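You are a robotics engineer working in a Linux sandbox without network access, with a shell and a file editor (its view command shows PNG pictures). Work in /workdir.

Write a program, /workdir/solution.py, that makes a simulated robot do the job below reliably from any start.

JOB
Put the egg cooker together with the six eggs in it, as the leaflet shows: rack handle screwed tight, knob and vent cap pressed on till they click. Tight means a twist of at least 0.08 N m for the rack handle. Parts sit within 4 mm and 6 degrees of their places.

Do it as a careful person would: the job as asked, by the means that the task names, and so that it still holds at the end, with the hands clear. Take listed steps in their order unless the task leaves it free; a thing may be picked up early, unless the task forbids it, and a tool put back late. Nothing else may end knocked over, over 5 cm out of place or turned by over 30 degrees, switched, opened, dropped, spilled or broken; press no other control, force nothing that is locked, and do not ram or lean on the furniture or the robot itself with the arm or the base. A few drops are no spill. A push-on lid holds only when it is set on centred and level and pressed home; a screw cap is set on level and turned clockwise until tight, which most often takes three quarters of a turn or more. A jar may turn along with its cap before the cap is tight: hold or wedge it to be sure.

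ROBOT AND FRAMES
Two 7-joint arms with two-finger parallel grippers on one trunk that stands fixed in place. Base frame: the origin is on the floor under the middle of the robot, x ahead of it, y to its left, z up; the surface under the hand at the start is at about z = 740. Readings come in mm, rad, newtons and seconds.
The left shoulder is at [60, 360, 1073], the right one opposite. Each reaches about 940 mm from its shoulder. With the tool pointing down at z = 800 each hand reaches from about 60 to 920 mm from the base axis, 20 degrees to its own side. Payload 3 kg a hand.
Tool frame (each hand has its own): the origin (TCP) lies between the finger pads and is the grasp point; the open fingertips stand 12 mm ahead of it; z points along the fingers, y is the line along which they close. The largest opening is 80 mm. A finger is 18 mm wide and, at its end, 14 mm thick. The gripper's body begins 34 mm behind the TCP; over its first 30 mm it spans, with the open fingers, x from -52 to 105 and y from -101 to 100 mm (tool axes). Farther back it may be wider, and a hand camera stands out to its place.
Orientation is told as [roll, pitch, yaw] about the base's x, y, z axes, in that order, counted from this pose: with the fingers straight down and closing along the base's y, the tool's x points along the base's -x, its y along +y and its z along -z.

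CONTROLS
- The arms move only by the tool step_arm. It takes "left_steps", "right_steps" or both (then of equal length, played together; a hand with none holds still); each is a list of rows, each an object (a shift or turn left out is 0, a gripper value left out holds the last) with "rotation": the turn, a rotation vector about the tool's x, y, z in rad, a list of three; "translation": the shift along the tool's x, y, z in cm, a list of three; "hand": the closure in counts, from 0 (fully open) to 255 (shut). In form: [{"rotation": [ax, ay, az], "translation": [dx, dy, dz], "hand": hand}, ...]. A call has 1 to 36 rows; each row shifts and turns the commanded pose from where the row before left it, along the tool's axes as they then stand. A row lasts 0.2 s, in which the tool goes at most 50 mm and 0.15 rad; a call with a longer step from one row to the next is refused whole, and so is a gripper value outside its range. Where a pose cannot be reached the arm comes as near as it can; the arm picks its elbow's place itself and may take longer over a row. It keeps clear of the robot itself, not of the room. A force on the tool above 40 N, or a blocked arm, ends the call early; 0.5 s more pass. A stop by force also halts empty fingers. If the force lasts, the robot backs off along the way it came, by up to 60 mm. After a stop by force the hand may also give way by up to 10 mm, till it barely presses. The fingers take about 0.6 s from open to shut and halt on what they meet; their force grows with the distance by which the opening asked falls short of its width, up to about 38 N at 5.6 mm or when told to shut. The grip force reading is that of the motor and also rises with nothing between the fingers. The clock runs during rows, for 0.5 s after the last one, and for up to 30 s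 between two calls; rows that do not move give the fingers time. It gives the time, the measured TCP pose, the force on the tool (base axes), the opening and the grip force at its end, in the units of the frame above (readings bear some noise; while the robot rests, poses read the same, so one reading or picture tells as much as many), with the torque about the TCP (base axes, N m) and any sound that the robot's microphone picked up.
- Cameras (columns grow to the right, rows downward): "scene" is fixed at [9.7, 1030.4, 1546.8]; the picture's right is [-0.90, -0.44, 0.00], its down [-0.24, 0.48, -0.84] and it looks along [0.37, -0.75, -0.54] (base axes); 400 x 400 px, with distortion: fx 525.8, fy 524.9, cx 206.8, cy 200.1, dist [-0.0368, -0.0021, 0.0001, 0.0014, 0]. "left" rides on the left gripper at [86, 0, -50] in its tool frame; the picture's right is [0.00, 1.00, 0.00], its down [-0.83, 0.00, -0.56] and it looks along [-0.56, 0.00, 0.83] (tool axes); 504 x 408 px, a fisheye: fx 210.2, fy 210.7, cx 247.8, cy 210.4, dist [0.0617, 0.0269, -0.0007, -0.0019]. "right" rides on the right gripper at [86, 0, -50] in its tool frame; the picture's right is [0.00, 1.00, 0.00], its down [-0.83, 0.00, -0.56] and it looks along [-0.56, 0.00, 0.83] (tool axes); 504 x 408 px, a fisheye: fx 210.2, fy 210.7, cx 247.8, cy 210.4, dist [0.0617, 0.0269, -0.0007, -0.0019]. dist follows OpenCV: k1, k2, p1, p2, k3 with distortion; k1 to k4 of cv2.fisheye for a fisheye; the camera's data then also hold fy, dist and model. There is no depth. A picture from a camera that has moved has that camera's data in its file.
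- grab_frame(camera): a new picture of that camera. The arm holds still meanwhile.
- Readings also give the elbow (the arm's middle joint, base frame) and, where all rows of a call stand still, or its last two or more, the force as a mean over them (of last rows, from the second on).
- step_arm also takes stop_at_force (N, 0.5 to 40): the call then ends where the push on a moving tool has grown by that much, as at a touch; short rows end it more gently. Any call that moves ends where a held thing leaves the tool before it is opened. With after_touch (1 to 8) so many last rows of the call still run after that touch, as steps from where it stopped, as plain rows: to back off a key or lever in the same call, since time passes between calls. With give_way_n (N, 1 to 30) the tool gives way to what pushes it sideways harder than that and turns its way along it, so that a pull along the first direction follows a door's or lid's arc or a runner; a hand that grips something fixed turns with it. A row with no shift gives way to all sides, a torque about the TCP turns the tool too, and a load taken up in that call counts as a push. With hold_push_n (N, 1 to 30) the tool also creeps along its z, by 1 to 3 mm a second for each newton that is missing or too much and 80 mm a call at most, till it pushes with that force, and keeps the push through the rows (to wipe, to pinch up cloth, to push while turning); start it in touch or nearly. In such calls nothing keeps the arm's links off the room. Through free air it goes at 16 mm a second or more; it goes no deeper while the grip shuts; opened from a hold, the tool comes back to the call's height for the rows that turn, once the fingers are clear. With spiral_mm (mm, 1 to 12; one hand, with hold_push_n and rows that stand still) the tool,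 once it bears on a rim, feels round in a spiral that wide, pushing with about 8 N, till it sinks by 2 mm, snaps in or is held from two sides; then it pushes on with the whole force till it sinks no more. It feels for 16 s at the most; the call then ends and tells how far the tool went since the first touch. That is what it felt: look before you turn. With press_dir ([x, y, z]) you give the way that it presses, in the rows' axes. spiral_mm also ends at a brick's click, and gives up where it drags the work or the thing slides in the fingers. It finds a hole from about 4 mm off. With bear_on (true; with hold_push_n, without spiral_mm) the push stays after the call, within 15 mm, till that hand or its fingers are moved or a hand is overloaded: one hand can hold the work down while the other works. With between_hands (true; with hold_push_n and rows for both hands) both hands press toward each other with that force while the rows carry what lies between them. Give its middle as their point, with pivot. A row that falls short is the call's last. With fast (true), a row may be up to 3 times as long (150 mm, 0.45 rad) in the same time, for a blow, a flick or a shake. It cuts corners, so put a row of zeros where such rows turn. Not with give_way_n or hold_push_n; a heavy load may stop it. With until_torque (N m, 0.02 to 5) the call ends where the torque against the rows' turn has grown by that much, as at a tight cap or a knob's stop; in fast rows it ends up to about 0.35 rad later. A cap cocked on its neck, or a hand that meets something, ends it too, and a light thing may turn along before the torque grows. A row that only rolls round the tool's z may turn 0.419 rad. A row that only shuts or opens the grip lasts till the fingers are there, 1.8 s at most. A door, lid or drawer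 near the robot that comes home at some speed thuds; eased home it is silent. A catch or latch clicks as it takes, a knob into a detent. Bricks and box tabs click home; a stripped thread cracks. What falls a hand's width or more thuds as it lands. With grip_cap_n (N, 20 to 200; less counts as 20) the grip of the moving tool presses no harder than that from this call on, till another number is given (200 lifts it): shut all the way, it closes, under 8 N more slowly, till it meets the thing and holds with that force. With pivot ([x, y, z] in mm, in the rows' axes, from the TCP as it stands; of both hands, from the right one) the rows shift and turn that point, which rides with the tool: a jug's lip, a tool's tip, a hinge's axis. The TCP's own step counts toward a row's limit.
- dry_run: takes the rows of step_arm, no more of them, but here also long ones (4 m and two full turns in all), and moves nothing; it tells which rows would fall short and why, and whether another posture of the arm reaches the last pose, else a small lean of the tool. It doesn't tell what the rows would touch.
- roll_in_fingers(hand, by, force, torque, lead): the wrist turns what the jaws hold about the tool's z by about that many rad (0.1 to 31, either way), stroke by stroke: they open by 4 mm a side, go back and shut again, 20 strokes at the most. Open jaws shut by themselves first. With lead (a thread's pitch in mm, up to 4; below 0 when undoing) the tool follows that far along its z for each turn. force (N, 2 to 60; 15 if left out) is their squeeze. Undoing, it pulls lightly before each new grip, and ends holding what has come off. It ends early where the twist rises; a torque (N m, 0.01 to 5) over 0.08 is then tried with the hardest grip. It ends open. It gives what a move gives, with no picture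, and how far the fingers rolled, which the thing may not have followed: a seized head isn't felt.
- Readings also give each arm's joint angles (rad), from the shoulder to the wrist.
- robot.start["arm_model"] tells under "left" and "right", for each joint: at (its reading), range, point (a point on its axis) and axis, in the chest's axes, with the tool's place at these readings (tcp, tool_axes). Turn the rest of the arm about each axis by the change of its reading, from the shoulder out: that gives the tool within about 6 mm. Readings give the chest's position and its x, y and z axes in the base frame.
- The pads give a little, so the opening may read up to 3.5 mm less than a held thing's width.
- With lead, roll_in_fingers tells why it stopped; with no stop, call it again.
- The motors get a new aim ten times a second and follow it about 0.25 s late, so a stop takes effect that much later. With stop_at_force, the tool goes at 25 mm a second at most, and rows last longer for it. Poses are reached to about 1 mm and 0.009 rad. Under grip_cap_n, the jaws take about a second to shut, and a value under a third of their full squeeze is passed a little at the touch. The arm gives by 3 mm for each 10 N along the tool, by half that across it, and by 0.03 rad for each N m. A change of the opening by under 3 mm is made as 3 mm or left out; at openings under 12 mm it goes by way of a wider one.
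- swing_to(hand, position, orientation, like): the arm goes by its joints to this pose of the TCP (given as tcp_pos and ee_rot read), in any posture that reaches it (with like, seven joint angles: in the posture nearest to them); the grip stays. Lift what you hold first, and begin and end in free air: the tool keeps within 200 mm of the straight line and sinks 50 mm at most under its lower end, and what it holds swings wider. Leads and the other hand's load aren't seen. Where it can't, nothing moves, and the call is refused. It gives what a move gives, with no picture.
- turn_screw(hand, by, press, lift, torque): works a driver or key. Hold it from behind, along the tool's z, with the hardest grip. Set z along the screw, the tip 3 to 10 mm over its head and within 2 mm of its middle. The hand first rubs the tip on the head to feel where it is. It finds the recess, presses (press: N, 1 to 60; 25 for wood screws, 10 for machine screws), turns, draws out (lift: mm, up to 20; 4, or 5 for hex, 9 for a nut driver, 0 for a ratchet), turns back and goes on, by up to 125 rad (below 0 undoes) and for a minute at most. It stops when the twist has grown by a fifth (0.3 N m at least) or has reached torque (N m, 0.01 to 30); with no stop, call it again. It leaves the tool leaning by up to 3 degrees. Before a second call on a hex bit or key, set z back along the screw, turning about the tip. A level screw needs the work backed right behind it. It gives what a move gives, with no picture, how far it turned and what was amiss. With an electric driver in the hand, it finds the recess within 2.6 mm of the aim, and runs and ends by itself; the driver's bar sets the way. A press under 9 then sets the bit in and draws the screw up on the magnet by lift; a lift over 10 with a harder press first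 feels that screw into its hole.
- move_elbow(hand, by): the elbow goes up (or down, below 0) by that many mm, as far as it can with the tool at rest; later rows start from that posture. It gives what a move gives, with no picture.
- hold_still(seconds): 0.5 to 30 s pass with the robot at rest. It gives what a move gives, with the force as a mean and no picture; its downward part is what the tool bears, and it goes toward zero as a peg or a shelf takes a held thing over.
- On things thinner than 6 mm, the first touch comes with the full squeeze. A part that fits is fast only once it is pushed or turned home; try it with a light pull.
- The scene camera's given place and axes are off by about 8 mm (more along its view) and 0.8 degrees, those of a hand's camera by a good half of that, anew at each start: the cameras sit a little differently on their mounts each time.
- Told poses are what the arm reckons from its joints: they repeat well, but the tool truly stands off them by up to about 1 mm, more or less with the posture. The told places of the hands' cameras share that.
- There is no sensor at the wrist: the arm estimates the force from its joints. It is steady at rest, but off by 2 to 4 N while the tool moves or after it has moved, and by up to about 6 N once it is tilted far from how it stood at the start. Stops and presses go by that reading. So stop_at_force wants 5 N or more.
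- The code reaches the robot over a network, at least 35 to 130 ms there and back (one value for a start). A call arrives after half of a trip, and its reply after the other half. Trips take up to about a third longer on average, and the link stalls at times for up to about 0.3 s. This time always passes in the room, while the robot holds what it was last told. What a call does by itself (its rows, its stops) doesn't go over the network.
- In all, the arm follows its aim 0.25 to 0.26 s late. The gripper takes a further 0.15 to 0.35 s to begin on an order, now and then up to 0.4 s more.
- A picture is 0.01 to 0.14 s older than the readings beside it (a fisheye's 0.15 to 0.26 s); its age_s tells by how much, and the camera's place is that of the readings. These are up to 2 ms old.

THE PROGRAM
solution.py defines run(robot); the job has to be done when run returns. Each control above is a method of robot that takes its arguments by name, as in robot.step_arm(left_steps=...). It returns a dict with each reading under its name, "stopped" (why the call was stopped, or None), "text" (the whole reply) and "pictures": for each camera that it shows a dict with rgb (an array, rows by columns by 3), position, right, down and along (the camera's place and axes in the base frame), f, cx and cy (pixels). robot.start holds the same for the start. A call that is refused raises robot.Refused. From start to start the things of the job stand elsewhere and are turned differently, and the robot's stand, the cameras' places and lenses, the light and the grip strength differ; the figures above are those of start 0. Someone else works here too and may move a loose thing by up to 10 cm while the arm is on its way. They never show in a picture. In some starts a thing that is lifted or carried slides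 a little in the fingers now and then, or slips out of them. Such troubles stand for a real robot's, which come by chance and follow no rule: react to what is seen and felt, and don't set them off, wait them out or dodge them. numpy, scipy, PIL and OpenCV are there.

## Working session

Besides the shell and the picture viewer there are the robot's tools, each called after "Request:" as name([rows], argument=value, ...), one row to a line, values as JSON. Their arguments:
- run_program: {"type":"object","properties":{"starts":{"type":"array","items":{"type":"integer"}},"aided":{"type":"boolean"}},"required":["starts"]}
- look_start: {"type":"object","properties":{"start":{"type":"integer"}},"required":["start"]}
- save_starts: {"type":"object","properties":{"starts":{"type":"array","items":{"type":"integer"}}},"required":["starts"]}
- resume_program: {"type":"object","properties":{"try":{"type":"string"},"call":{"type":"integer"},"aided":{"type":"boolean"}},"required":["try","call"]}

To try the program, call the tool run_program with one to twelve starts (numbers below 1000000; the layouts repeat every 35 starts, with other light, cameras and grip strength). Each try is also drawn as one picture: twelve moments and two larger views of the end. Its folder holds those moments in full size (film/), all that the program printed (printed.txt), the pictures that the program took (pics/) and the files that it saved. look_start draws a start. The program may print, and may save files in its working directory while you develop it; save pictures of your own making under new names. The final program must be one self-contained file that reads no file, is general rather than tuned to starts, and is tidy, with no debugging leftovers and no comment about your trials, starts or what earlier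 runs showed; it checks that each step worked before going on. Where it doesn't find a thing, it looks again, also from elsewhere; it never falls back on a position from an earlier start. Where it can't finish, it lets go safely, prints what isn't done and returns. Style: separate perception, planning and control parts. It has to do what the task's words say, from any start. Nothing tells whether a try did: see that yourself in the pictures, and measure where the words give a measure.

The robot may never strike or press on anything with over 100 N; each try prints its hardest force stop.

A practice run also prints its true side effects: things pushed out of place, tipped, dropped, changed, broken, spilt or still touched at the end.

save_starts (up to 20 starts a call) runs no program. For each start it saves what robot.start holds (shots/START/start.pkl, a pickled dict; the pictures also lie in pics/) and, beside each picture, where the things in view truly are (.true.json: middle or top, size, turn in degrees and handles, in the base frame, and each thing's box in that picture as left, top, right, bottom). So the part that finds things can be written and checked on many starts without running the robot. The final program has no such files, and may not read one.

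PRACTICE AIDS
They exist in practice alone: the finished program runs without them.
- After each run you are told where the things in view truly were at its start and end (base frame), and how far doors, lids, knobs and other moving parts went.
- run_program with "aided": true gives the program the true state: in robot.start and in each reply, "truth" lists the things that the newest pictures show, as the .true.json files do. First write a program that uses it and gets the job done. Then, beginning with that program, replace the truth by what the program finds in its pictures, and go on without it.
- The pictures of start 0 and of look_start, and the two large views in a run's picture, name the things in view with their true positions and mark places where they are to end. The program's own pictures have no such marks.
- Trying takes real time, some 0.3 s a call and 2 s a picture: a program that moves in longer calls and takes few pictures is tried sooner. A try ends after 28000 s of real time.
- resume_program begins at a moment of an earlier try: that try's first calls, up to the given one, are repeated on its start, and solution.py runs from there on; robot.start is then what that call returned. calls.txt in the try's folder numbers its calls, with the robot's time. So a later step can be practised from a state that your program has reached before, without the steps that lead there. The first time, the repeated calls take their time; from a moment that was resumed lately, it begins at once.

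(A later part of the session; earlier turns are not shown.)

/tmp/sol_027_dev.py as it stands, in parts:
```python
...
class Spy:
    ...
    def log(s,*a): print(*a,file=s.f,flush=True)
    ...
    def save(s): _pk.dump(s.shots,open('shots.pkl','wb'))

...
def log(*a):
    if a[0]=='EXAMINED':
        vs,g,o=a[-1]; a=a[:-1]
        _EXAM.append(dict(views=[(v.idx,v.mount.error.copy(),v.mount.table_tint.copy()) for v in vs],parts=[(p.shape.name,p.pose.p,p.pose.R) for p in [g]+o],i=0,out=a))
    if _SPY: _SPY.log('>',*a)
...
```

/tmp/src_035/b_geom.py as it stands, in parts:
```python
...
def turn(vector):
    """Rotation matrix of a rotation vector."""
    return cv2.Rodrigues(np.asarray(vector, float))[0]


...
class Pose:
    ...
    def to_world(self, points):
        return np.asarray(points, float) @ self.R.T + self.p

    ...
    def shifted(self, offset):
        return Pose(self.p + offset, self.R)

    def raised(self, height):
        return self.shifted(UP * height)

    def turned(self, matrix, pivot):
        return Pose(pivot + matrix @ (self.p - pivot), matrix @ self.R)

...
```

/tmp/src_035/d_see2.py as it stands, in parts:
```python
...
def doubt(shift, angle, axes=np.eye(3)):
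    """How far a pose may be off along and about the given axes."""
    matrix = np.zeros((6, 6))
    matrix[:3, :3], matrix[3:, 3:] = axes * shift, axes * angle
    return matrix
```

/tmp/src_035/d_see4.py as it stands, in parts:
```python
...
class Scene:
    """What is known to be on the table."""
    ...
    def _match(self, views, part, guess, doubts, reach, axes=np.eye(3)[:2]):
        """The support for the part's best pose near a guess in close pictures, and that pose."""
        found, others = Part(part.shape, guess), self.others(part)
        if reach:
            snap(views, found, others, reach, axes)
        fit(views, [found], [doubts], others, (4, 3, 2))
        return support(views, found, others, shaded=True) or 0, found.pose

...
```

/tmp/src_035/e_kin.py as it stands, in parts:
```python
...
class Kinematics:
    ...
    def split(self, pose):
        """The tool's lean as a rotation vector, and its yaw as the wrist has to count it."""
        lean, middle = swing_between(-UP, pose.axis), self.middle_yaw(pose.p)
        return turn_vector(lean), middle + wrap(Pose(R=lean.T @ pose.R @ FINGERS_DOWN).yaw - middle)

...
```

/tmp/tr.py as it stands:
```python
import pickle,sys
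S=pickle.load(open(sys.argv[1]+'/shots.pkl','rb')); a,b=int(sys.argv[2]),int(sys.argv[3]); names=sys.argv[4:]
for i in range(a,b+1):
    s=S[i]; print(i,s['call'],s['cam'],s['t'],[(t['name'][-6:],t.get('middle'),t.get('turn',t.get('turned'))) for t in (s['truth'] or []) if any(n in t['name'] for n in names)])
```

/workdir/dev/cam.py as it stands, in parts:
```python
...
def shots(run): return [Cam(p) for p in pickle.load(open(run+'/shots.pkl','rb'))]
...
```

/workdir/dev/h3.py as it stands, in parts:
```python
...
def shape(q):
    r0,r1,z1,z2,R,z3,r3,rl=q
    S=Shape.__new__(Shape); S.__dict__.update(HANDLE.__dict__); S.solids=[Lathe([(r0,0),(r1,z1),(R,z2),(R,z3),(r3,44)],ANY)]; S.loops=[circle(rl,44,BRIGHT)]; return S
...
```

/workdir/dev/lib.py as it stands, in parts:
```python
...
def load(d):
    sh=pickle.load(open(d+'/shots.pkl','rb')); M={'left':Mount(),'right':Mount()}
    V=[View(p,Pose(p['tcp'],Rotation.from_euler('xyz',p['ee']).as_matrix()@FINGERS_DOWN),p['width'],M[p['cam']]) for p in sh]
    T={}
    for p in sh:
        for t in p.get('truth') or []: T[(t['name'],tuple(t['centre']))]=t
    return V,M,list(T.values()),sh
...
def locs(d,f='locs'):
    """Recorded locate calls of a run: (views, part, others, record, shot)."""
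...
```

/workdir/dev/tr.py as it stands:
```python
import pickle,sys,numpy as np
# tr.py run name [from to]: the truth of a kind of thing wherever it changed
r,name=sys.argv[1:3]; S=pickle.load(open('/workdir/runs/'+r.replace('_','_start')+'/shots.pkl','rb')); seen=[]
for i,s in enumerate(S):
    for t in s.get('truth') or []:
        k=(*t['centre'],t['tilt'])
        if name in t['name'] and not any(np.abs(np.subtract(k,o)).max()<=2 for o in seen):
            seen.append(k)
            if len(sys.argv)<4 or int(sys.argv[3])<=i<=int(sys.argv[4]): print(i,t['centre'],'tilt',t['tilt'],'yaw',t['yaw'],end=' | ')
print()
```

```bash
cd /workdir; sed -i "s/t.get('middle'),t.get('turn',t.get('turned'))/t.get('centre'),t.get('yaw'),t.get('tilt')/" /tmp/tr.py; python3 /tmp/tr.py runs/039_start123 20 29 base 'egg rack' handle; python3 - <<'E'
import pickle
from PIL import Image, ImageDraw
S=pickle.load(open('/workdir/runs/039_start123/shots.pkl','rb'))
ids=[23,24,25,26,27,28]
im=Image.new('RGB',(3*504,2*408))
for k,i in enumerate(ids):
    p=Image.fromarray(S[i]['rgb']); ImageDraw.Draw(p).text((3,3),str(i),fill=(255,255,0)); im.paste(p,(k%3*504,k//3*408))
im.save('/workdir/v/a.png')
E
grep -n "TROUBLE\|plan \|SEATED\|leaflet\|EXAM" runs/039_start162/log.txt | cut -c1-170 | head -30
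```

```text
20 59 left 149.1 [('r base', [552.0, 53.0, 768.0], -87.0, 0), ('g rack', [500.0, 299.0, 765.0], -88.0, 0), ('handle', [546.0, -80.0, 752.0], 84.0, 79)]
21 65 left 158.5 [('r base', [552.0, 53.0, 768.0], -87.0, 0), ('g rack', [500.0, 299.0, 765.0], -88.0, 0), ('handle', [546.0, -80.0, 752.0], 84.0, 79)]
22 67 left 161.4 [('r base', [552.0, 53.0, 768.0], -87.0, 0), ('g rack', [500.0, 299.0, 765.0], -88.0, 0), ('handle', [546.0, -80.0, 752.0], 84.0, 79)]
23 69 left 164.8 [('r base', [552.0, 53.0, 768.0], -87.0, 0), ('g rack', [500.0, 299.0, 765.0], -88.0, 0), ('handle', [546.0, -80.0, 752.0], 84.0, 79)]
24 71 left 167.8 [('r base', [552.0, 53.0, 768.0], -87.0, 0), ('g rack', [500.0, 299.0, 765.0], -88.0, 0), ('handle', [546.0, -80.0, 752.0], 84.0, 79)]
25 78 left 179.1 [('r base', [572.0, -128.0, 768.0], -91.0, 0), ('g rack', [585.0, 57.0, 825.0], -91.0, 7), ('handle', [555.0, -246.0, 752.0], -106.0, 79)]
26 84 left 186.6 [('r base', [571.0, -136.0, 768.0], -91.0, 0), ('g rack', [584.0, 53.0, 825.0], -92.0, 3), ('handle', [555.0, -253.0, 752.0], -107.0, 79)]
27 92 left 200.2 [('r base', [571.0, -136.0, 768.0], -91.0, 0), ('g rack', [583.0, 56.0, 789.0], -91.0, 15), ('handle', [555.0, -253.0, 752.0], -107.0, 79)]
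28 94 left 203.9 [('r base', [571.0, -136.0, 768.0], -91.0, 0), ('g rack', [583.0, 56.0, 789.0], -91.0, 15), ('handle', [555.0, -253.0, 752.0], -107.0, 79)]
29 96 left 207.3 [('r base', [571.0, -136.0, 768.0], -91.0, 0), ('g rack', [583.0, 56.0, 789.0], -91.0, 15), ('handle', [555.0, -253.0, 752.0], -107.0, 79)]
23:> leaflet [(0.87, array([1004.,  -49.,  873.])), (0.26, array([960., -53., 873.]))]
34:> plan poaching cup SHIFT right 24.4 [(18.0, array([766., -60., 769.]), 10, -4), (12.0, array([490.,  74., 769.]), 10, 116)]
53:> plan poaching cup SHIFT right 16.3 [(9.0, array([788.,  39., 776.]), 20, 82), (4.5, array([622., 105., 776.]), 20, -8)]
83:> EXAMINED poaching cup 0.52 [626. 106. 756.] [628.5  99.1 762.7] 39
84:> plan upper tier SHIFT left 27.7 [(18.0, array([738., 213., 846.]), 0, -1), (18.0, array([715., 225., 846.]), 0, 89)]
104:> plan water beaker SHIFT right 22.2 [(18.0, array([843., -40., 796.]), 20, 30), (18.0, array([ 475., -210.,  796.]), 20, 0)]
124:> plan upper tier SHIFT left 27.5 [(18.0, array([716., 226., 846.]), 0, -2), (18.0, array([715., 225., 846.]), 0, -2)]
130:> TROUBLE the upper tier isn't where it was
148:> EXAMINED rack 0.42 [578. 208. 765.] [577.3 207.9 764.7] 0
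157:> EXAMINED rack 0.16 [509. 205. 766.] [506.2 205.  764.7] 0
166:> EXAMINED rack 0.44 [577. 268. 768.] [577.2 207.6 764.5] 0
213:> EXAMINED rack 0.46 [579. 148. 762.] [577.5 207.9 765.2] 0
223:> EXAMINED rack 0.39 [575. 268. 764.] [577.3 208.2 764.9] 0
224:> plan timer knob seat left 19.2 [(18.0, array([874.,  69., 759.]), 30, -20), (9.0, array([529., -15., 788.]), 30, -20)]
228:> TROUBLE stopped in row 18 (left hand): the force on the tool passed its limit at 57 N (the readings are from after the stop); the commanded pose is now the measured
248:> EXAMINED upper tier 0.57 [755. 129. 798.] [755.2 129.9 798.4] 0
258:> EXAMINED poaching cup 0.58 [626.  93. 760.] [622.6  93.7 756.7] 9
263:> EXAMINED timer knob 0.33 [950. 107. 758.] [953.8 105.  758.1] 89
270:> EXAMINED timer knob 0.69 [874.  76. 757.] [878.5  70.3 749.7] 0
271:> plan upper tier SHIFT left 22.5 [(18.0, array([755., 130., 845.]), 0, -32), (18.0, array([760., 225., 846.]), 0, -32)]
290:> plan upper tier SHIFT left 27.8 [(18.0, array([760., 225., 845.]), 0, -2), (18.0, array([760., 225., 846.]), 0, -2)]
309:> plan water beaker seat left 28.2 [(18.0, array([ 474., -210.,  796.]), 0, -51), (18.0, array([530., -93., 810.]), 0, -30)]
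331:> SEATED water beaker True [ 0.1  0.7 -0.2] 0.7 q3 0.295
332:> plan rack seat left 27.7 [(18.0, array([577., 208., 774.]), 0, 2), (18.0, array([644., -54., 814.]), 0, 0)]
359:> SEATED rack True [-0.   0.4 -0.7] 0.0 q3 0.162
360:> plan rack handle seat left 6.7 [(4.5, array([ 579., -189.,  763.]), 15, -137), (9.0, array([639., -60., 857.]), 90, -130)]
382:> SEATED rack handle True [ 0.4 -0.2  4.5] 1.4 q3 -0.136
399:> plan egg seat right 20.1 [(6.0, array([ 607., -290.,  777.]), 10, 31), (4.5, array([679., -52., 819.]), 10, 31)]
421:> SEATED egg True [-0.3   0.3   0.03] 1.7 q3 0.452
429:> plan egg seat right 20.5 [(6.0, array([ 594., -351.,  777.]), 10, 24), (4.5, array([607., -54., 818.]), 10, 151)]
```

```bash
cd /workdir; sed -n '/^def high_route/,$p' src/f_plan.py; grep -n "^class LowRoute" src/f_plan.py
```

```text
def high_route(kinematics, start, end, skin, terrain):
    """Poses above start and above end, between which the hand's skin passes over everything in an arc."""
    shares = np.linspace(0, 1, 2 * kinematics.steps_between(start, end, 30, arc=True) + 1)
    clouds = [pose.to_world(skin) - UP * pose.p[2] for pose in kinematics.between(start, end, shares, arc=True)]
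    level = 12 + max(max(terrain.lack(cloud), TABLE + Terrain.CLUTTER_HEIGHT - cloud[:, 2].min()) for cloud in clouds)
    return [pose.raised(max(0, level - pose.p[2])) for pose in (start, end)]


class LowRoute:
    """A way for a hand with a load that leads round things rather than over them, and rises only where it has to,
    so that a part that slips doesn't fall far.  The skins of hand and load are given in the tool's axes."""

    FLOOR = TABLE + Terrain.CLUTTER_HEIGHT + 10
    CELL = 10.0

    def __init__(self, kinematics, start, end, hand, load, terrain, table):
        self.kinematics, self.start, self.end, self.terrain, self.table = kinematics, start, end, terrain, table
        self.load, self.skin = load, np.concatenate([hand, load])

    def _poses(self, shares):
        return self.kinematics.between(self.start, self.end, shares)

    def _shares(self, places):
        """How much of its turn the hand has made at each place; it turns least near the ends."""
        behind, ahead = (np.sum((places - pose.p[:2]) ** 2, -1) + 1e-6 for pose in (self.start, self.end))
        return behind / (behind + ahead)

    def _levels(self, places, R, skin, margin):
        """How high the tool has to be over each place to keep the margin."""
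        points = skin @ R.T
        heights = self.terrain.grown[margin][Terrain.cell_of(places[:, None] + points[:, :2])]
        return np.maximum((heights + 3 - points[:, 2]).max(1), self.FLOOR - points[:, 2].min())

    def _risks(self, places):
        """For each place, the tool's level and what a millimetre of the way costs there."""
        levels, risks, reaches = np.zeros((3, len(places)))
        stages = np.round(self._shares(places) * 24)
        ground = cv2.erode(self.terrain.heights, np.ones((25, 25))).ravel()[Terrain.cell_of(places)].clip(TABLE)
        for stage, pose in enumerate(self._poses(np.linspace(0, 1, 25))):
            here = stages == stage
            for margin in (18, 9):
                levels[here] = self._levels(places[here], pose.R, self.skin[::7], margin)
                excess = levels[here] + (self.load @ pose.R[2]).min() - self.FLOOR
                harm = np.tanh(excess.clip(0) / 20) + 2 * np.tanh((excess + TABLE - ground[here]).clip(0) / 20)
                risks[here] += 0.5 + (2 if margin == 9 else 0.5) * harm
            wrists = np.column_stack([places[here], levels[here]]) - WRIST * pose.axis
            reaches[here] = np.linalg.norm((wrists - self.kinematics.shoulder)[:, :2], axis=1)
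        beyond = (reaches > max(720, *reaches[:2])) | (reaches < min(330, *reaches[:2]))
        near_edge = np.clip(1 - Terrain.distances(self.table)[Terrain.cell_of(places)] / 70, 0, 1)
        return levels, risks + 12 * near_edge + 100 * beyond

    def _track(self):
        """Places on the table along the cheapest way, smoothed."""
        ends = np.array([self.start.p[:2], self.end.p[:2]])
        low, high = ends.min(0) - 140, ends.max(0) + 140
        places = np.vstack([ends, np.mgrid[low[0]:high[0]:self.CELL, low[1]:high[1]:self.CELL].reshape(2, -1).T])
        levels, risks = self._risks(places)
        links = cKDTree(places).query_pairs(1.5 * self.CELL, output_type="ndarray")
        lengths = np.linalg.norm(np.diff(np.column_stack([places, levels])[links], axis=1)[:, 0], axis=1)
        graph = csr_matrix(((lengths + 0.01) * risks[links].mean(1), links.T), shape=(len(places),) * 2)
        following, chain = csgraph.dijkstra(graph, False, 1, return_predecessors=True)[1], [0]
        while chain[-1] != 1:
            chain.append(following[chain[-1]])
        track = places[chain]
        track[1:-1] = ndimage.uniform_filter1d(track, 3, axis=0)[1:-1]
        return track

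    def poses(self):
        """Poses along the way, at most 20 mm apart across the table; the first and last are over start and end."""
        track = self._track()
        shares = np.maximum.accumulate([0, *self._shares(track[1:-1]), 1])
        turning = np.diff(shares) * self.kinematics.steps_between(self.start, self.end, math.inf)
        gone = np.cumsum([0, *np.maximum(np.linalg.norm(np.diff(track, axis=0), axis=1) / 20, turning)])
        marks = np.linspace(0, gone[-1], 3 * math.ceil(gone[-1]) + 1)
        stations = np.column_stack([np.interp(marks, gone, values) for values in (*track.T, shares)])
        turns = [pose.R for pose in self._poses(stations[:, 2])]
        levels = np.concatenate([self._levels(s[None, :2], R, self.skin, 9) for s, R in zip(stations, turns)])
        levels = ndimage.maximum_filter1d(levels, 5, mode="nearest")
        way = [Pose([*station[:2], level], R) for station, level, R in zip(stations, levels, turns)][::3]
        way[-1] = max(way[-1], self.end, key=lambda pose: pose.p[2])
        return way
369:class LowRoute:
```

```bash
cd /workdir; cat > /tmp/held.py <<'E'
import glob,re,numpy as np
n=0
for f in sorted(glob.glob('runs/02[5-9]*/log.txt')+glob.glob('runs/03*/log.txt')):
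    for l in open(f):
        m=re.match(r'>   held (.*?) \[(.*?)\] \[(.*?)\] \[(.*?)\]',l)
        if m:
            n+=1
            s,d,a=[np.array(x.split(),float) for x in m.groups()[1:]]
            if np.linalg.norm(d)>4 or s.max()<0.3: print(f.split('/')[1],m.group(1),s,d,a)
print(n)
E
python3 /tmp/held.py | cut -c1-140; sed -n 100,166p runs/039_start162/log.txt | grep '^>' | cut -c1-200; python3 /tmp/tr.py runs/039_start162 28 40 tier 'egg rack'
```

```text
025_start105 egg [0.32 0.37 0.37] [-1.4 -0.3  6.2] [ 3.  -5.3  0.7]
025_start105 egg [0.3  0.53 0.5 ] [-1.7  0.6  6.5] [ 0.6  0.1 -0.3]
025_start108 vent cap [0.27 0.21 0.11] [0. 0. 0.] [0. 0. 0.]
025_start91 egg [0.3  0.38 0.42] [4.9 0.1 1.4] [-0.2 -9.5 -3.8]
026_start117 poaching cup [0.21 0.51 0.44] [-0.2 -0.4 -5.9] [ 0.2  0.7 -0. ]
026_start117 lid [0.36 0.37 0.31] [-4.5 -0.4  1.6] [0.  0.3 0.5]
026_start117 vent cap [0.18 0.12 0.13] [0. 0. 0.] [0. 0. 0.]
026_start121 vent cap [0.32 0.33 0.28] [ 3.9  1.2 -4.6] [ 0.1 -0.2 -0. ]
026_start121 vent cap [0.16 0.34 0.27] [-6.7  0.   5.5] [-0. -0.  0.]
027_start125 timer knob [ 0.2   0.07 -0.02] [0. 0. 0.] [0. 0. 0.]
027_start140 egg [0.41 0.22 0.39 0.44 0.14] [-2.  -0.4  4.4] [-15.7   2.9  -0.2]
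027_start140 egg [ 0.27  0.17 -0.02 -0.05  0.31] [-10.5   0.9   8.4] [15.2  6.2 -2.9]
027_start143 egg [0.18 0.49 0.56 0.46 0.29] [2.7 0.2 9.6] [-1.9 18.4  1. ]
027_start143 vent cap [0.21 0.17 0.07] [0. 0. 0.] [0. 0. 0.]
029_start111 vent cap [0.27 0.13 0.11] [0. 0. 0.] [0. 0. 0.]
029_start149 vent cap [0.29 0.11 0.01] [0. 0. 0.] [0. 0. 0.]
029_start153 rack handle [ 0.11 -0.01  0.52] [10.1  0.1  8.4] [-4.7  5.7 -0.2]
029_start162 timer knob [0.8  0.64 0.64] [-3.3  0.3  3.1] [ 0.3  1.7 -0.2]
030_start184 vent cap [0.28 0.18 0.12] [0. 0. 0.] [0. 0. 0.]
034_start131 timer knob [ 0.14  0.02 -0.08] [0. 0. 0.] [0. 0. 0.]
034_start131 vent cap [0.17 0.02 0.01] [0. 0. 0.] [0. 0. 0.]
034_start132 egg [0.13 0.2  0.78 0.13 0.63] [6.1 0.1 3.8] [ -2.2 -19.5   9.8]
034_start26 egg [0.56 0.65 0.6  0.43 0.31] [-2.8  0.1  3.1] [ 0.6 -0.  -0.3]
039_start123 rack [0.15 0.07 0.  ] [0. 0. 0.] [0. 0. 0.]
039_start123 rack [0.06 0.02 0.19] [0. 0. 0.] [0. 0. 0.]
039_start162 egg [0.12 0.04 0.14 0.17 0.22] [0. 0. 0.] [0. 0. 0.]
039_start162 egg [ 0.14  0.02 -0.08 -0.11  0.03] [0. 0. 0.] [0. 0. 0.]
039_start162 egg [ 0.15  0.04 -0.03 -0.02  0.09] [0. 0. 0.] [0. 0. 0.]
039_start162 egg [0.13 0.11 0.11 0.17 0.09] [0. 0. 0.] [0. 0. 0.]
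039_start162 timer knob [0.78 0.56 0.6 ] [-2.4  0.3  3.3] [ 0.1  1.6 -0.1]
1577
>   locate upper tier 0.3 [0.5 1.3 0.4] [-0.  -0.  -0.7]
> plan water beaker SHIFT right 22.2 [(18.0, array([843., -40., 796.]), 20, 30), (18.0, array([ 475., -210.,  796.]), 20, 0)]
>   locate water beaker 0.57 [ 0.7  0.3 -0.1] [0. 0. 0.]
>   held water beaker [0.72 0.62 0.56] [-0.5 -0.1 -0.7] [-0.   0.3  0. ]
>   AIM 24 water beaker [ 474.34 -208.67  793.1 ] None
>   locate water beaker 0.63 [-0.  -0.2  0.2] [-0.  0.  0.]
> plan upper tier SHIFT left 27.5 [(18.0, array([716., 226., 846.]), 0, -2), (18.0, array([715., 225., 846.]), 0, -2)]
>   locate upper tier 0.21 [ 1.6 -0.2 -0. ] [-0.  -0.  -0.6]
> TROUBLE the upper tier isn't where it was
>   locate base 0.77 [0.2 1.3 0. ] [0.  0.  0.2]
>   locate rack 0.09 [-0.2 -8.6  0. ] [ 0.   0.  -1.7]
>   locate poaching cup 0.53 [ 0.1 -0.2  0. ] [0. 0. 0.]
> guesses rack [(0.37, array([578., 208., 765.]), 0), (0.21, array([509., 205., 766.]), 0), (0.17, array([577., 268., 768.]), 1), (0.16, array([581., 148., 766.]), 1)]
> EXAMINED rack 0.42 [578. 208. 765.] [577.3 207.9 764.7] 0
> EXAMINED rack 0.16 [509. 205. 766.] [506.2 205.  764.7] 0
> EXAMINED rack 0.44 [577. 268. 768.] [577.2 207.6 764.5] 0
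28 100 left 257.0 [('g rack', [577.0, 207.0, 765.0], -88.0, 0), ('r tier', [710.0, 225.0, 810.0], 178.0, 6)]
29 102 left 268.3 [('g rack', [577.0, 207.0, 765.0], -88.0, 0), ('r tier', [710.0, 225.0, 810.0], 178.0, 6)]
30 104 left 272.1 [('g rack', [577.0, 207.0, 765.0], -88.0, 0), ('r tier', [710.0, 225.0, 810.0], 178.0, 6)]
31 106 left 273.8 [('g rack', [577.0, 207.0, 765.0], -88.0, 0), ('r tier', [710.0, 225.0, 810.0], 178.0, 6)]
32 108 left 277.7 [('g rack', [577.0, 207.0, 765.0], -88.0, 0), ('r tier', [710.0, 225.0, 810.0], 178.0, 6)]
33 110 left 291.1 [('g rack', [577.0, 207.0, 765.0], -88.0, 0), ('r tier', [710.0, 225.0, 810.0], 178.0, 6)]
34 112 left 295.0 [('g rack', [577.0, 207.0, 765.0], -88.0, 0), ('r tier', [710.0, 225.0, 810.0], 178.0, 6)]
35 114 left 296.6 [('g rack', [577.0, 207.0, 765.0], -88.0, 0), ('r tier', [710.0, 225.0, 810.0], 178.0, 6)]
36 116 left 300.5 [('g rack', [577.0, 207.0, 765.0], -88.0, 0), ('r tier', [710.0, 225.0, 810.0], 178.0, 6)]
37 118 left 314.2 [('g rack', [577.0, 207.0, 765.0], -88.0, 0), ('r tier', [710.0, 225.0, 810.0], 178.0, 6)]
38 120 left 318.1 [('g rack', [577.0, 207.0, 765.0], -88.0, 0), ('r tier', [710.0, 225.0, 810.0], 178.0, 6)]
39 122 left 319.9 [('g rack', [577.0, 207.0, 765.0], -88.0, 0), ('r tier', [710.0, 225.0, 810.0], 178.0, 6)]
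40 124 left 323.8 [('g rack', [577.0, 207.0, 765.0], -88.0, 0), ('r tier', [710.0, 225.0, 810.0], 178.0, 6)]
```

View /workdir/v/a.png

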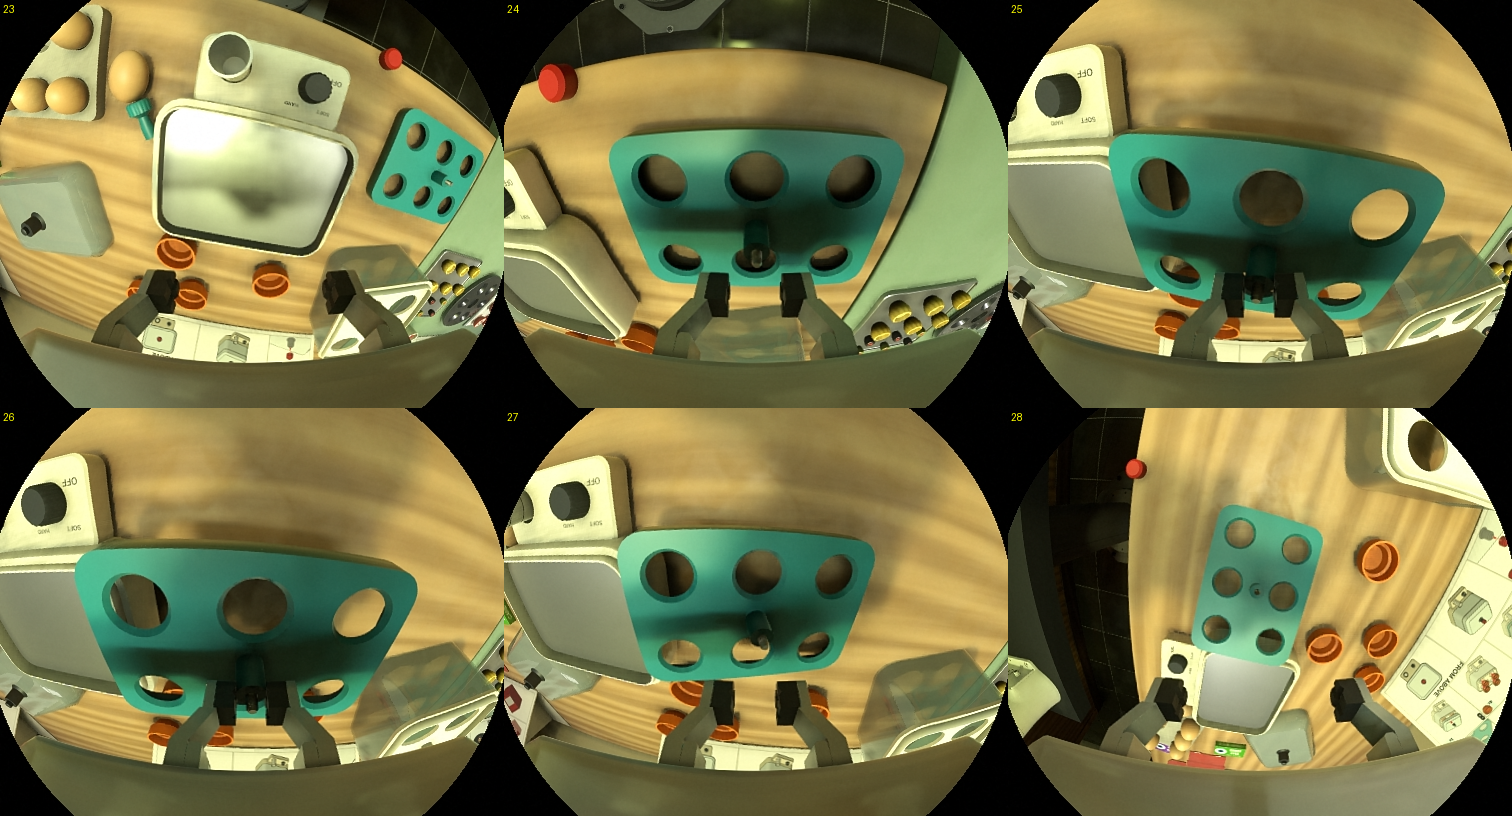

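```bash
cd /workdir; cat dev/lib.py | head -70; sed -n 1,62p src/f_plan.py; grep -n "def snap" -A24 src/d_see*.py; grep -n "held egg \[0.1" -B12 -A12 runs/039_start162/log.txt | cut -c1-210 | head -80
```

```text
import glob,pickle,sys,time,os
for f in sorted(glob.glob('/workdir/src/[a-h]*_*.py')): exec(compile(open(f).read(),f,'exec'))
np.set_printoptions(precision=2,suppress=True,linewidth=170)
log=lambda *a:None
SURV={int(d.split('start')[1]):d for d in glob.glob('/workdir/runs/009_*')+glob.glob('/workdir/runs/010_*')}
SURV.update({int(d.split('start')[1]):d for d in glob.glob('/workdir/runs/013_*')+glob.glob('/workdir/runs/014_*') if int(d.split('start')[1]) not in SURV})
def load(d):
    sh=pickle.load(open(d+'/shots.pkl','rb')); M={'left':Mount(),'right':Mount()}
    V=[View(p,Pose(p['tcp'],Rotation.from_euler('xyz',p['ee']).as_matrix()@FINGERS_DOWN),p['width'],M[p['cam']]) for p in sh]
    T={}
    for p in sh:
        for t in p.get('truth') or []: T[(t['name'],tuple(t['centre']))]=t
    return V,M,list(T.values()),sh
def sheet(ims,cols,out='/workdir/v/a.png'):
    ims=[np.clip(i,0,255).astype(np.uint8) for i in ims]
    ims=[np.dstack([i]*3) if i.ndim==2 else i for i in ims]
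    while len(ims)%cols: ims.append(ims[0]*0)
    cv2.imwrite(out,np.vstack([np.hstack(ims[i:i+cols]) for i in range(0,len(ims),cols)])[...,::-1])
def resting(shape,tilt):
    R=turn([0,tilt,0]); pts=(shape.skin-shape.middle)@R.T
    return Pose(-R@shape.middle-UP*pts[:,2].min(),R)
def true_parts(T):
    P=[]
    for t in T:
        n=t['name']; x,y,z=t['centre']; yaw=np.radians(t['yaw']+90)
        S={'egg cooker base':BASE,'egg rack':RACK,'upper tier':TIER,'cooker lid':LID,'poaching cup':CUP,'water beaker':BEAKER,'fresh egg':EGG,'rack handle':HANDLE}.get(n)
        if S is None or t['tilt']>5: continue
        p=Pose.flat(x,y,t['foot_top_z'][0],yaw)
        if S is BASE: p=p@Pose([32.5,0,0])
        P.append(Part(S,p))
    return P
SH={s.name:s for s in (BASE,RACK,TIER,LID,CUP,KNOB,CAP,BEAKER,EGG,HANDLE,LEAFLET)}
def calibrated(s):
    V,M,T,sh=load(SURV[s]); V=V[:10]; ps,ms,vs=pickle.load(open('/workdir/dev/cal.pkl','rb'))[s]
    for c in M: M[c].error=ms[c].copy()
    for v,e in zip(V,vs): v.error=e.copy()
    learn_table_tint(V[:5]); learn_table_tint(V[5:])
    return V,M,T,sh,[Part(SH[n],Pose(p,R)) for n,p,R in ps]
class A: 
    def __init__(s,side,st): s.side=side; s.kinematics=Kinematics(side,st)
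def world(s):
    V,M,T,sh,P=calibrated(s); st=pickle.load(open(f'/workdir/shots/{s}/start.pkl','rb')); arms={A('left',st):0,A('right',st):0}
    f='/workdir/dev/clut%d.pkl'%s
    if not os.path.exists(f):
        cells=np.dstack(np.mgrid[0:800:2,0:1000:2])*1.5+Terrain.CORNER; pickle.dump(map_table(V,P,cells),open(f,'wb'))
    bare,cl=(np.kron(m,np.ones((2,2),bool)) for m in pickle.load(open(f,'rb')))
    by=lambda S:[p for p in P if p.shape is S]; B=by(BASE)[0].pose
    steps=[(by(KNOB)[0],[*SHAFT,29]),(by(BEAKER)[0],[*WELL,14]),(by(RACK)[0],[0,0,40]),(by(HANDLE)[0],[0,0,90])]
    steps+=[(e,[*h,45.5]) for e,h in zip(by(EGG),EGG_HOLES)]+[(by(TIER)[0],[0,0,47.6])]+[(c,[*h,122.6]) for c,h in zip(by(CUP),CUP_HOLES)]+[(by(LID)[0],[0,0,135.6]),(by(CAP)[0],[0,0,206])]
    return P,bare,cl,arms,[(p,B@Pose(g)) for p,g in steps]
lean=lambda st:np.degrees(np.arccos(-st.hand.axis[2]))
def brief(r): return 'NONE' if r is None else '%s c%.0f/%.0f l%.0f/%.0f'%(r[1].side[0],r[2].clearance,r[3].clearance,lean(r[2]),lean(r[3]))
def locs(d,f='locs'):
    """Recorded locate calls of a run: (views, part, others, record, shot)."""
    V,M,T,sh=load(d); out=[]
    for L in (L for L in pickle.load(open(d+'/'+f+'.pkl','rb')) if L['views']):
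        vs=[]
        for i,e,t in L['views']:
            v=V[i]; v.mount=Mount(); v.mount.error=e; v.mount.table_tint=t; v.clear=v._clear_pixels(); vs.append(v)
        P=[Part(SH[n],Pose(p,R)) for n,p,R in L['parts']]; p=P[L['i']]
        out.append((vs,p,[q for q in P if q is not p],L,sh[L['views'][-1][0]]))
    return out
def draw(v,parts,others=(),half=70,k=3,centre=None,gain=True):
    c=v.project(parts[0].middle if centre is None else centre); M=np.float32([[k,0,k*(half-c[0])],[0,k,k*(half-c[1])]])
    im=cv2.warpAffine(v.image,M,(2*half*k,2*half*k),flags=cv2.INTER_CUBIC)
    if gain: im=255*(im.clip(0)/max(np.percentile(im,97),40))**0.8
    im=np.ascontiguousarray(im.clip(0,255).astype(np.uint8))
    for p in parts:
        m=EdgeMatch(v,p,others,2)
        if m.count:


class Terrain:
    """A map of how high things stand on the table: what is over the map can be reached from above."""

    CELL, CORNER, SIZE = 1.5, np.array([60.0, -750.0]), (800, 1000)
    MARGINS = (0, 1.5, 3, 4.5, 6, 9, 12, 18)
    CLUTTER_HEIGHT = 20.0

    def __init__(self, parts, clutter=None, widest=18):
        heights = np.full(self.SIZE, -1e3, np.float32)
        if clutter is not None:
            heights[clutter] = TABLE + self.CLUTTER_HEIGHT
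        for part in parts:
            skin = part.pose.to_world(part.shape.fine_skin)
            np.maximum.at(heights.ravel(), self.cell_of(skin), skin[:, 2].astype(np.float32))
        self.heights, self.grown = heights, {}
        for margin in (m for m in self.MARGINS if m <= widest):
            disc = cv2.getStructuringElement(cv2.MORPH_ELLIPSE, (2 * round(margin / self.CELL) + 1,) * 2)
            self.grown[margin] = np.maximum(cv2.dilate(heights, disc) + margin / 2, TABLE + 2).ravel()

    @classmethod
    def cell_of(cls, points):
        rows, columns = (np.clip(((points[..., k] - cls.CORNER[k]) / cls.CELL + 0.5).astype(int), 0, cls.SIZE[k] - 1)
                         for k in (0, 1))
        return rows * cls.SIZE[1] + columns

    @classmethod
    def distances(cls, free):
        """For each cell, how far it is to the nearest cell that isn't free."""
        return cv2.distanceTransform(free.astype(np.uint8), cv2.DIST_L2, 5).ravel() * cls.CELL

    @classmethod
    def low_cells(cls, points):
        """A map of the cells round those of the points that are low enough to meet clutter."""
        cells = np.zeros(cls.SIZE, bool)
        cells.ravel()[cls.cell_of(points[points[:, 2] < TABLE + cls.CLUTTER_HEIGHT + 3])] = True
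        return ndimage.binary_dilation(cells, iterations=3)

    def clearance(self, points):
        """For each set of points, the widest margin that it keeps from everything; -1 if it touches."""
        cells, result = self.cell_of(points), np.full(len(points), -1.0)
        left = np.arange(len(points))
        for margin, heights in self.grown.items():
            left = left[(points[left, :, 2] >= heights[cells[left]]).all(1)]
            result[left] = margin
        return result

    def lack(self, points, margin=18):
        """By how much the points have to be raised to keep the margin."""
        return (self.grown[margin][self.cell_of(points)] - points[..., 2]).max()


BODY_SKIN = np.concatenate([solid.surface(8.0) for solid in HAND_BODY])
WRIST_SKIN = Lathe([(150, -270), (150, -200), (60, -160), (60, -106)]).surface(25.0)
BALL_SKIN = unit(Lathe([(4, -9), (8, -6), (10, 0)]).surface(2.5) - 0.5 * UP)


def hand_skin(opening):
    return np.concatenate([BODY_SKIN, *(solid.surface(4.0) for solid in finger_solids(opening))])


src/d_see3.py:112:def snap(views, part, others, reach, axes=np.eye(3)[:2], fineness=12, width=1):
src/d_see3.py-113-    """Shifts the part, by up to reach along the axes, to where its edges fit best; tells how well they do."""
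src/d_see3.py-114-    steps = np.indices((2 * fineness + 1,) * len(axes)).reshape(len(axes), -1).T / fineness - 1
src/d_see3.py-115-    steps = steps[np.linalg.norm(steps, axis=1) <= 1]
src/d_see3.py-116-    matches = [match for match in (EdgeMatch(view, part, others, 1) for view in views if view.faces(part))
src/d_see3.py-117-               if match.count]
src/d_see3.py-118-    votes = sum(match.votes(reach * steps @ axes, width) for match in matches)
src/d_see3.py-119-    votes = votes * (1 - 0.1 * np.sum(steps ** 2, 1)) - 1e-6 * np.sum(steps ** 2, 1)
src/d_see3.py-120-    part.pose = part.pose.shifted(reach * steps[np.argmax(votes)] @ axes)
src/d_see3.py-121-    return votes.max() / (sum(match.share.sum() for match in matches) + 10)
src/d_see3.py-122-
src/d_see3.py-123-
src/d_see3.py-124-class TopView:
src/d_see3.py-125-    """Pictures laid over each other as if seen from straight above, for finding parts on the table."""
src/d_see3.py-126-
src/d_see3.py-127-    def __init__(self, views, low, high, cell, blur=1.0):
src/d_see3.py-128-        self.views, self.cell, self.blur = views, cell, blur
src/d_see3.py-129-        self.xy = np.dstack(np.mgrid[low[0]:high[0]:cell, low[1]:high[1]:cell])
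src/d_see3.py-130-        self._levels, self._edge_maps = {}, {}
src/d_see3.py-131-
src/d_see3.py-132-    def level(self, z):
src/d_see3.py-133-        """Each view's weight and tints for the cells of a level plane."""
src/d_see3.py-134-        if z not in self._levels:
src/d_see3.py-135-            points = np.dstack([self.xy, np.full(self.xy.shape[:2], TABLE + z)])
src/d_see3.py-136-            weights, tints = [], []
485->   lean 0.75 -0.1
486-> LEAN 1.0
487-> plan egg seat right 22.9 [(6.0, array([ 535., -276.,  776.]), 0, 25), (6.0, array([ 609., -115.,  818.]), 0, 111)]
488-#334 step r 26  t945.2 [535.5, -275.9, 820.6] [-0.1, -0.1, 24.9] F [-2.0, -1.1, 0.9] w 52.3 g 0.2  [('stops so far', '1, the hardest at 57 N')]
489-#335 shot 104 right 
490->   locate egg 0.7 [ 1.4 -0.3  0.4] [ 0.   0.  -3.7]
491-#336 step r 2  t946.2 [537.2, -275.8, 816.7] [-0.1, -0.2, 24.8] F [-1.1, 0.7, 1.3] w 52.3 g 0.0  [('stops so far', '1, the hardest at 57 N')]
492-#337 step r 10 {'stop_at_force': 8} t948.8 [536.5, -276.6, 776.5] [0.0, 0.2, 24.6] F [-3.0, -0.8, 1.8] w 52.3 g 0.1  [('stops so far', '1, the hardest at 57 N')]
493-#338 step r 1 {'grip_cap_n': 20} t950.1 [536.5, -276.6, 776.3] [0.0, 0.3, 24.6] F [-2.9, -1.0, 1.8] w 41.3 g 17.7  [('stops so far', '1, the hardest at 57 N')]
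494-#339 step r 4  t951.5 [536.1, -276.4, 791.0] [0.1, 0.2, 24.6] F [-3.7, -0.2, 3.7] w 39.0 g 12.6  [('stops so far', '1, the hardest at 57 N')]
495-#340 step r 18  t955.8 [604.4, -123.7, 842.4] [-0.2, 0.0, 110.9] F [-3.0, -2.0, 0.4] w 38.6 g 17.4  [('stops so far', '1, the hardest at 57 N')]
496-#341 shot 105 right 
497:>   held egg [0.12 0.04 0.14 0.17 0.22] [0. 0. 0.] [0. 0. 0.]
498->   locate rack 0.31 [ 0.  -0.7  0.7] [0.  0.  0.7]
499->   AIM 105 egg [ 604.2  -123.14  836.96] [642.48 -54.9  806.19]
500-#342 step r 3  t957.3 [608.8, -113.2, 836.4] [0.4, 0.4, 111.4] F [-7.7, 1.6, 13.1] w 38.2 g 16.6  [('stops so far', '1, the hardest at 57 N')]
501-#343 step r 1  t958.0 [609.1, -113.2, 836.4] [0.3, 0.4, 111.5] F [-6.9, 1.4, 13.4] w 38.2 g 16.3  [('stops so far', '1, the hardest at 57 N')]
502-#344 step r 17 {'stop_at_force': 5} t959.3 [609.3, -111.8, 836.9] [-0.1, 0.3, 111.1] F [-2.0, -1.7, 2.3] w 37.4 g 14.1 stopped in row 4 (right hand): touch [('stops so far', '1, the hardest at 57 N')]
503-#345 step r 17 {'stop_at_force': 5} t960.5 [609.1, -111.5, 836.6] [-0.2, 0.3, 111.2] F [-1.0, -0.9, 2.2] w 37.1 g 17.7 stopped in row 3 (right hand): touch [('stops so far', '1, the hardest at 57 N')]
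504->   touch 17.5
505-#346 step r 5  t962.1 [603.8, -121.2, 851.4] [-0.1, 0.3, 111.2] F [-1.8, -1.2, 0.4] w 37.1 g 17.2  [('stops so far', '1, the hardest at 57 N')]
506-#347 step r 2  t963.1 [604.4, -123.4, 842.3] [0.4, 0.2, 111.2] F [-2.4, -0.9, 0.8] w 37.1 g 17.6  [('stops so far', '1, the hardest at 57 N')]
507-#348 shot 106 right 
508->   held egg [ 0.14  0.02 -0.08 -0.11  0.03] [0. 0. 0.] [0. 0. 0.]
509->   locate rack 0.28 [ 0.1 -0.   0.8] [ 0.  -0.  -0.1]
--
522->   AIM 107 egg [ 603.1  -122.76  836.55] [642.48 -54.9  805.5 ]
523-#356 step r 3  t988.3 [609.4, -114.3, 834.5] [0.3, 0.3, 111.6] F [-3.9, 2.3, 9.5] w 36.7 g 16.4  [('stops so far', '1, the hardest at 57 N')]
524-#357 step r 16 {'stop_at_force': 5} t989.6 [609.5, -112.4, 833.5] [0.2, 0.2, 111.6] F [-1.0, -0.4, 1.5] w 36.7 g 16.3 stopped in row 4 (right hand): touch [('stops so far', '1, the hardest at 57 N')]
525-#358 step r 15 {'stop_at_force': 5} t990.9 [609.4, -112.2, 833.4] [0.3, 0.2, 111.6] F [-0.9, 0.5, 1.1] w 36.7 g 16.7 stopped in row 3 (right hand): touch [('stops so far', '1, the hardest at 57 N')]
526->   touch 15.0
527-#359 step r 6 {'hold_push_n': 8, 'press_dir': [-0.003999989333341867, -0.004999939166912708, 0.9999795001367081], 'spiral_mm': 5} t1001.6 [607.8, -103.2, 825.6] [0.4, 0.5, 109.3] F [-2.4, -0.2, 0.4] w 36.7 
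528->   pressed False [-2.  13.4  7.2]
529-#360 step r 5  t1003.1 [601.7, -111.7, 840.3] [0.4, 0.5, 109.3] F [-1.7, -1.1, -0.7] w 36.7 g 16.0  [('stops so far', '1, the hardest at 57 N')]
530-> TROUBLE the egg doesn't go into its seat
531-#361 step r 1  t1003.9 [601.7, -111.7, 840.2] [0.4, 0.5, 109.3] F [-1.6, -1.0, -0.9] w 36.7 g 15.9  [('stops so far', '1, the hardest at 57 N')]
532-#362 step r 17  t1008.0 [536.9, -275.6, 795.0] [-0.1, 0.1, 24.9] F [-3.7, -2.8, 1.8] w 36.7 g 16.2  [('stops so far', '1, the hardest at 57 N')]
533-#363 shot 108 right 
534:>   held egg [0.13 0.11 0.11 0.17 0.09] [0. 0. 0.] [0. 0. 0.]
535->   AIM 108 egg [ 537.43 -275.37  789.55] None
536-#364 step r 3  t1009.3 [536.3, -276.1, 781.4] [0.0, 0.5, 24.5] F [-3.6, -1.6, 1.6] w 36.3 g 16.0  [('stops so far', '1, the hardest at 57 N')]
537-#365 step r 8 {'stop_at_force': 5} t1010.8 [536.5, -276.4, 779.2] [0.0, 0.6, 24.9] F [-3.5, -1.6, 2.5] w 36.3 g 15.4 stopped in row 5 (right hand): touch [('stops so far', '1, the hardest at 57 N')]
538-#366 step r 7 {'stop_at_force': 5} t1012.1 [537.0, -276.2, 779.0] [0.0, 0.5, 24.9] F [-3.2, -0.7, 2.8] w 36.3 g 15.9 stopped in row 4 (right hand): touch [('stops so far', '1, the hardest at 57 N')]
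539-#367 step r 1  t1013.2 [536.4, -276.2, 779.1] [-0.1, 0.0, 24.9] F [-3.2, -0.7, 1.3] w 48.4 g 0.1  [('stops so far', '1, the hardest at 57 N')]
540-#368 step r 5  t1014.8 [536.5, -276.6, 798.5] [-0.1, 0.0, 24.9] F [-4.3, -0.6, 0.7] w 48.4 g 0.1  [('stops so far', '1, the hardest at 57 N')]
541-#369 step r 3  t1015.9 [536.0, -276.4, 823.6] [-0.1, 0.0, 24.9] F [-3.7, -0.6, -0.3] w 48.4 g 0.1  [('stops so far', '1, the hardest at 57 N')]
542-#370 shot 109 right 
543-#371 step r 14  t1019.5 [530.1, -262.2, 833.7] [0.1, 0.1, -59.7] F [-2.4, -3.0, 2.2] w 79.2 g 0.1  [('stops so far', '1, the hardest at 57 N')]
544-#372 shot 110 right 
545-#373 step r 16  t1023.4 [580.2, -214.8, 834.3] [0.4, 0.0, 55.2] F [-2.2, -2.2, 1.4] w 79.2 g 0.0  [('stops so far', '1, the hardest at 57 N')]
546-#374 shot 111 right 
```

```bash
cd /workdir; cat > dev/p1.py <<'E'
exec(open('/workdir/dev/lib.py').read())
import re
def aims(d):
    """(view, scene, part, shot) for each look at a held part over a seat."""
    L=open(d+'/log.txt').read().split('\n'); want={}
    for i,l in enumerate(L):
        m=re.match(r'>   held (.*?) \[(.*?)\] \[(.*?)\] \[(.*?)\]',l)
        if m: want[int(L[i-1].split()[2])]=(m.group(1),np.array(m.group(3).split(),float),np.array(m.group(4).split(),float))
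    out=[]
    for vs,p,o,rec,sh in locs(d):
        i=rec['views'][0][0]
        if len(vs)==1 and i in want:
            name,shift,ang=want.pop(i); v=vs[0]; sc=Scene(); sc.parts=o+[p]
            part=min((q for q in sc.parts if q.shape.name==name),key=lambda q:np.linalg.norm(q.middle-v.hand.p))
            part.pose=part.pose.turned(turn(-v.hand.R@np.radians(ang)),part.middle).shifted(-v.hand.R@shift)
            out.append((i,v,sc,part,sh))
    return out
def hyps(v,sc,part):
    axes=v.hand.R; res=[]
    H=[(0,0,1.3,0.012,0),(0,8,3,0.012,0),(0,12,4,(0.05,0.2,0.05),0),(14,8,4,(0.1,0.2,0.05),0)]
    for drop,reach,shift,angle,roll in H:
        start=part.pose.turned(turn(roll*axes[:,0]),part.middle).raised(-drop)
        s,pose=sc._match([v],part,start,doubt((shift,1,shift),angle,axes),reach,axes.T[::2])
        res.append((s,pose.to_world(part.shape.middle)))
    return res
if __name__=='__main__':
  for d in sys.argv[1:]:
    for i,v,sc,part,sh in aims(d):
        r=hyps(v,sc,part); T=[np.array(t['centre']) for t in sh.get('truth') or []]
        t=min(T,key=lambda c:np.linalg.norm(c-part.middle)) if T else part.middle
        print(d[5:],i,part.shape.name.split()[-1],np.round([x[0] for x in r],2),'true',((t-part.middle)@v.hand.R).round(1),'drop',((r[-1][1]-part.middle)@v.hand.R).round(1),flush=True)
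E
export OMP_NUM_THREADS=1; (python3 dev/p1.py runs/039_start123 runs/039_start162 runs/039_start63 runs/039_start60 runs/039_start99 runs/039_start134 > /tmp/p1a.txt &  python3 dev/p1.py runs/039_start167 runs/039_start33 runs/039_start161 runs/039_start144 runs/039_start116 runs/039_start136 > /tmp/p1b.txt; wait); head -32 /tmp/p1a.txt; wc -l /tmp/p1?.txt
```

```text
039_start123 17 knob [0.93 0.89 0.8  0.22] true [-85.9  -8.4  38.1] drop [-3.7  0.5 19.1]
039_start123 20 beaker [0.59 0.59 0.58 0.41] true [-0.9 -0.9 -0. ] drop [-4.5  0.  17.7]
039_start123 25 rack [0.15 0.17 0.17 0.13] true [ 0.1  0.8 15.1] drop [ 3.5  0.  21.7]
039_start123 26 rack [0.06 0.17 0.47 0.64] true [ 1.4 -1.3 14.8] drop [ 0.4 -0.2 14.6]
039_start162 80 beaker [0.56 0.57 0.56 0.37] true [-1.2  0.4  0.3] drop [-5.4  0.4 18.6]
039_start162 85 rack [0.58 0.58 0.58 0.18] true [-0.3  0.1 -0.1] drop [-1.9 -0.1  6.7]
039_start162 88 handle [0.61 0.61 0.61 0.61] true [-1.4 -0.4 -0.9] drop [-1.2 -0.4 -0.5]
039_start162 93 egg [0.73 0.73 0.75 0.67] true [-0.9  0.8  0.6] drop [-5.5  0.2  6.2]
039_start162 97 egg [0.86 0.85 0.88 0.43] true [-1.1 -0.6  0.1] drop [-6.5 -0.9  8.8]
039_start162 101 egg [0.7  0.7  0.7  0.31] true [-1.7 -0.2 -0.6] drop [-3.7 -0.9 13.3]
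039_start162 105 egg [0.12 0.14 0.3  0.84] true [ 8.3  0.2 14. ] drop [ 9.7  0.7 13.9]
039_start162 106 egg [0.14 0.12 0.11 0.44] true [13.  -0.2 12.9] drop [10.1 -0.9 16.3]
039_start162 107 egg [0.15 0.15 0.17 0.31] true [16.3  0.1  9.6] drop [ 9.8 -0.3 16.2]
039_start162 120 knob [0.82 0.78 0.85 0.28] true [-10.6 -73.4  28. ] drop [ 9.  -0.1  9.7]
039_start162 123 egg [0.83 0.82 0.81 0.64] true [-0.  0.  2.] drop [-4.8  0.3  7. ]
039_start162 128 egg [0.84 0.83 0.85 0.74] true [-0.7  0.2  0.3] drop [-4.8  0.3  6.7]
039_start162 133 egg [0.86 0.86 0.86 0.64] true [ 0.3  0.5 -0.4] drop [-2.8  0.2  5.8]
039_start162 139 tier [0.63 0.63 0.63 0.31] true [ 0.2  0.3 -0.2] drop [2.3 0.3 4.4]
039_start162 142 cup [0.68 0.68 0.66 0.26] true [-0.9 -0.1 -0.2] drop [ 5.3  0.3 16.6]
039_start162 145 cup [0.7  0.71 0.71 0.26] true [0.1 1.  0.2] drop [ 2.   0.8 19.3]
039_start162 148 cup [0.56 0.56 0.56 0.2 ] true [ 2.2 -0.1  0.1] drop [-7.4 -0.1 11.5]
039_start162 151 cup [0.46 0.42 0.58 0.11] true [-3.9  0.7  2.2] drop [-2.6 -0.2 11.5]
039_start162 156 lid [0.48 0.48 0.48 0.27] true [ 0.9  0.1 -0.1] drop [-1.9 -0.2  5.9]
039_start162 159 cap [0.85 0.86 0.82 0.01] true [-0.3 -0.3 63.5] drop [ 8.3 -0.1 14.9]
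039_start63 26 knob [0.84 0.84 0.81 0.8 ] true [52.2 23.5 75.9] drop [-2.2 -1.1  1.4]
039_start63 29 beaker [0.56 0.56 0.56 0.36] true [ 0.2 -0.9 -0.2] drop [-3.3 -0.1 17.7]
039_start63 34 rack [0.62 0.62 0.62 0.16] true [-0.6 -0.5  0.3] drop [-1.  -0.3  6.7]
039_start63 37 handle [0.66 0.66 0.66 0.38] true [-0.4 -1.2  0.1] drop [-1.3 -0.1 15.6]
039_start63 42 egg [0.86 0.86 0.89 0.74] true [ 0.5  0.3 -0.5] drop [-4.1 -0.1  5.5]
039_start63 53 egg [0.73 0.73 0.69 0.39] true [-0.2 -0.3 -0.6] drop [ 5.9 -0.5 10.5]
039_start63 57 egg [0.73 0.73 0.73 0.37] true [-0.2  0.3 -0.7] drop [-8.3 -0.2 13.8]
039_start63 61 egg [0.75 0.76 0.78 0.64] true [-0.5  0.2 -0.8] drop [-2.3  0.5  4.9]
   93 /tmp/p1a.txt
  103 /tmp/p1b.txt
  196 total
```

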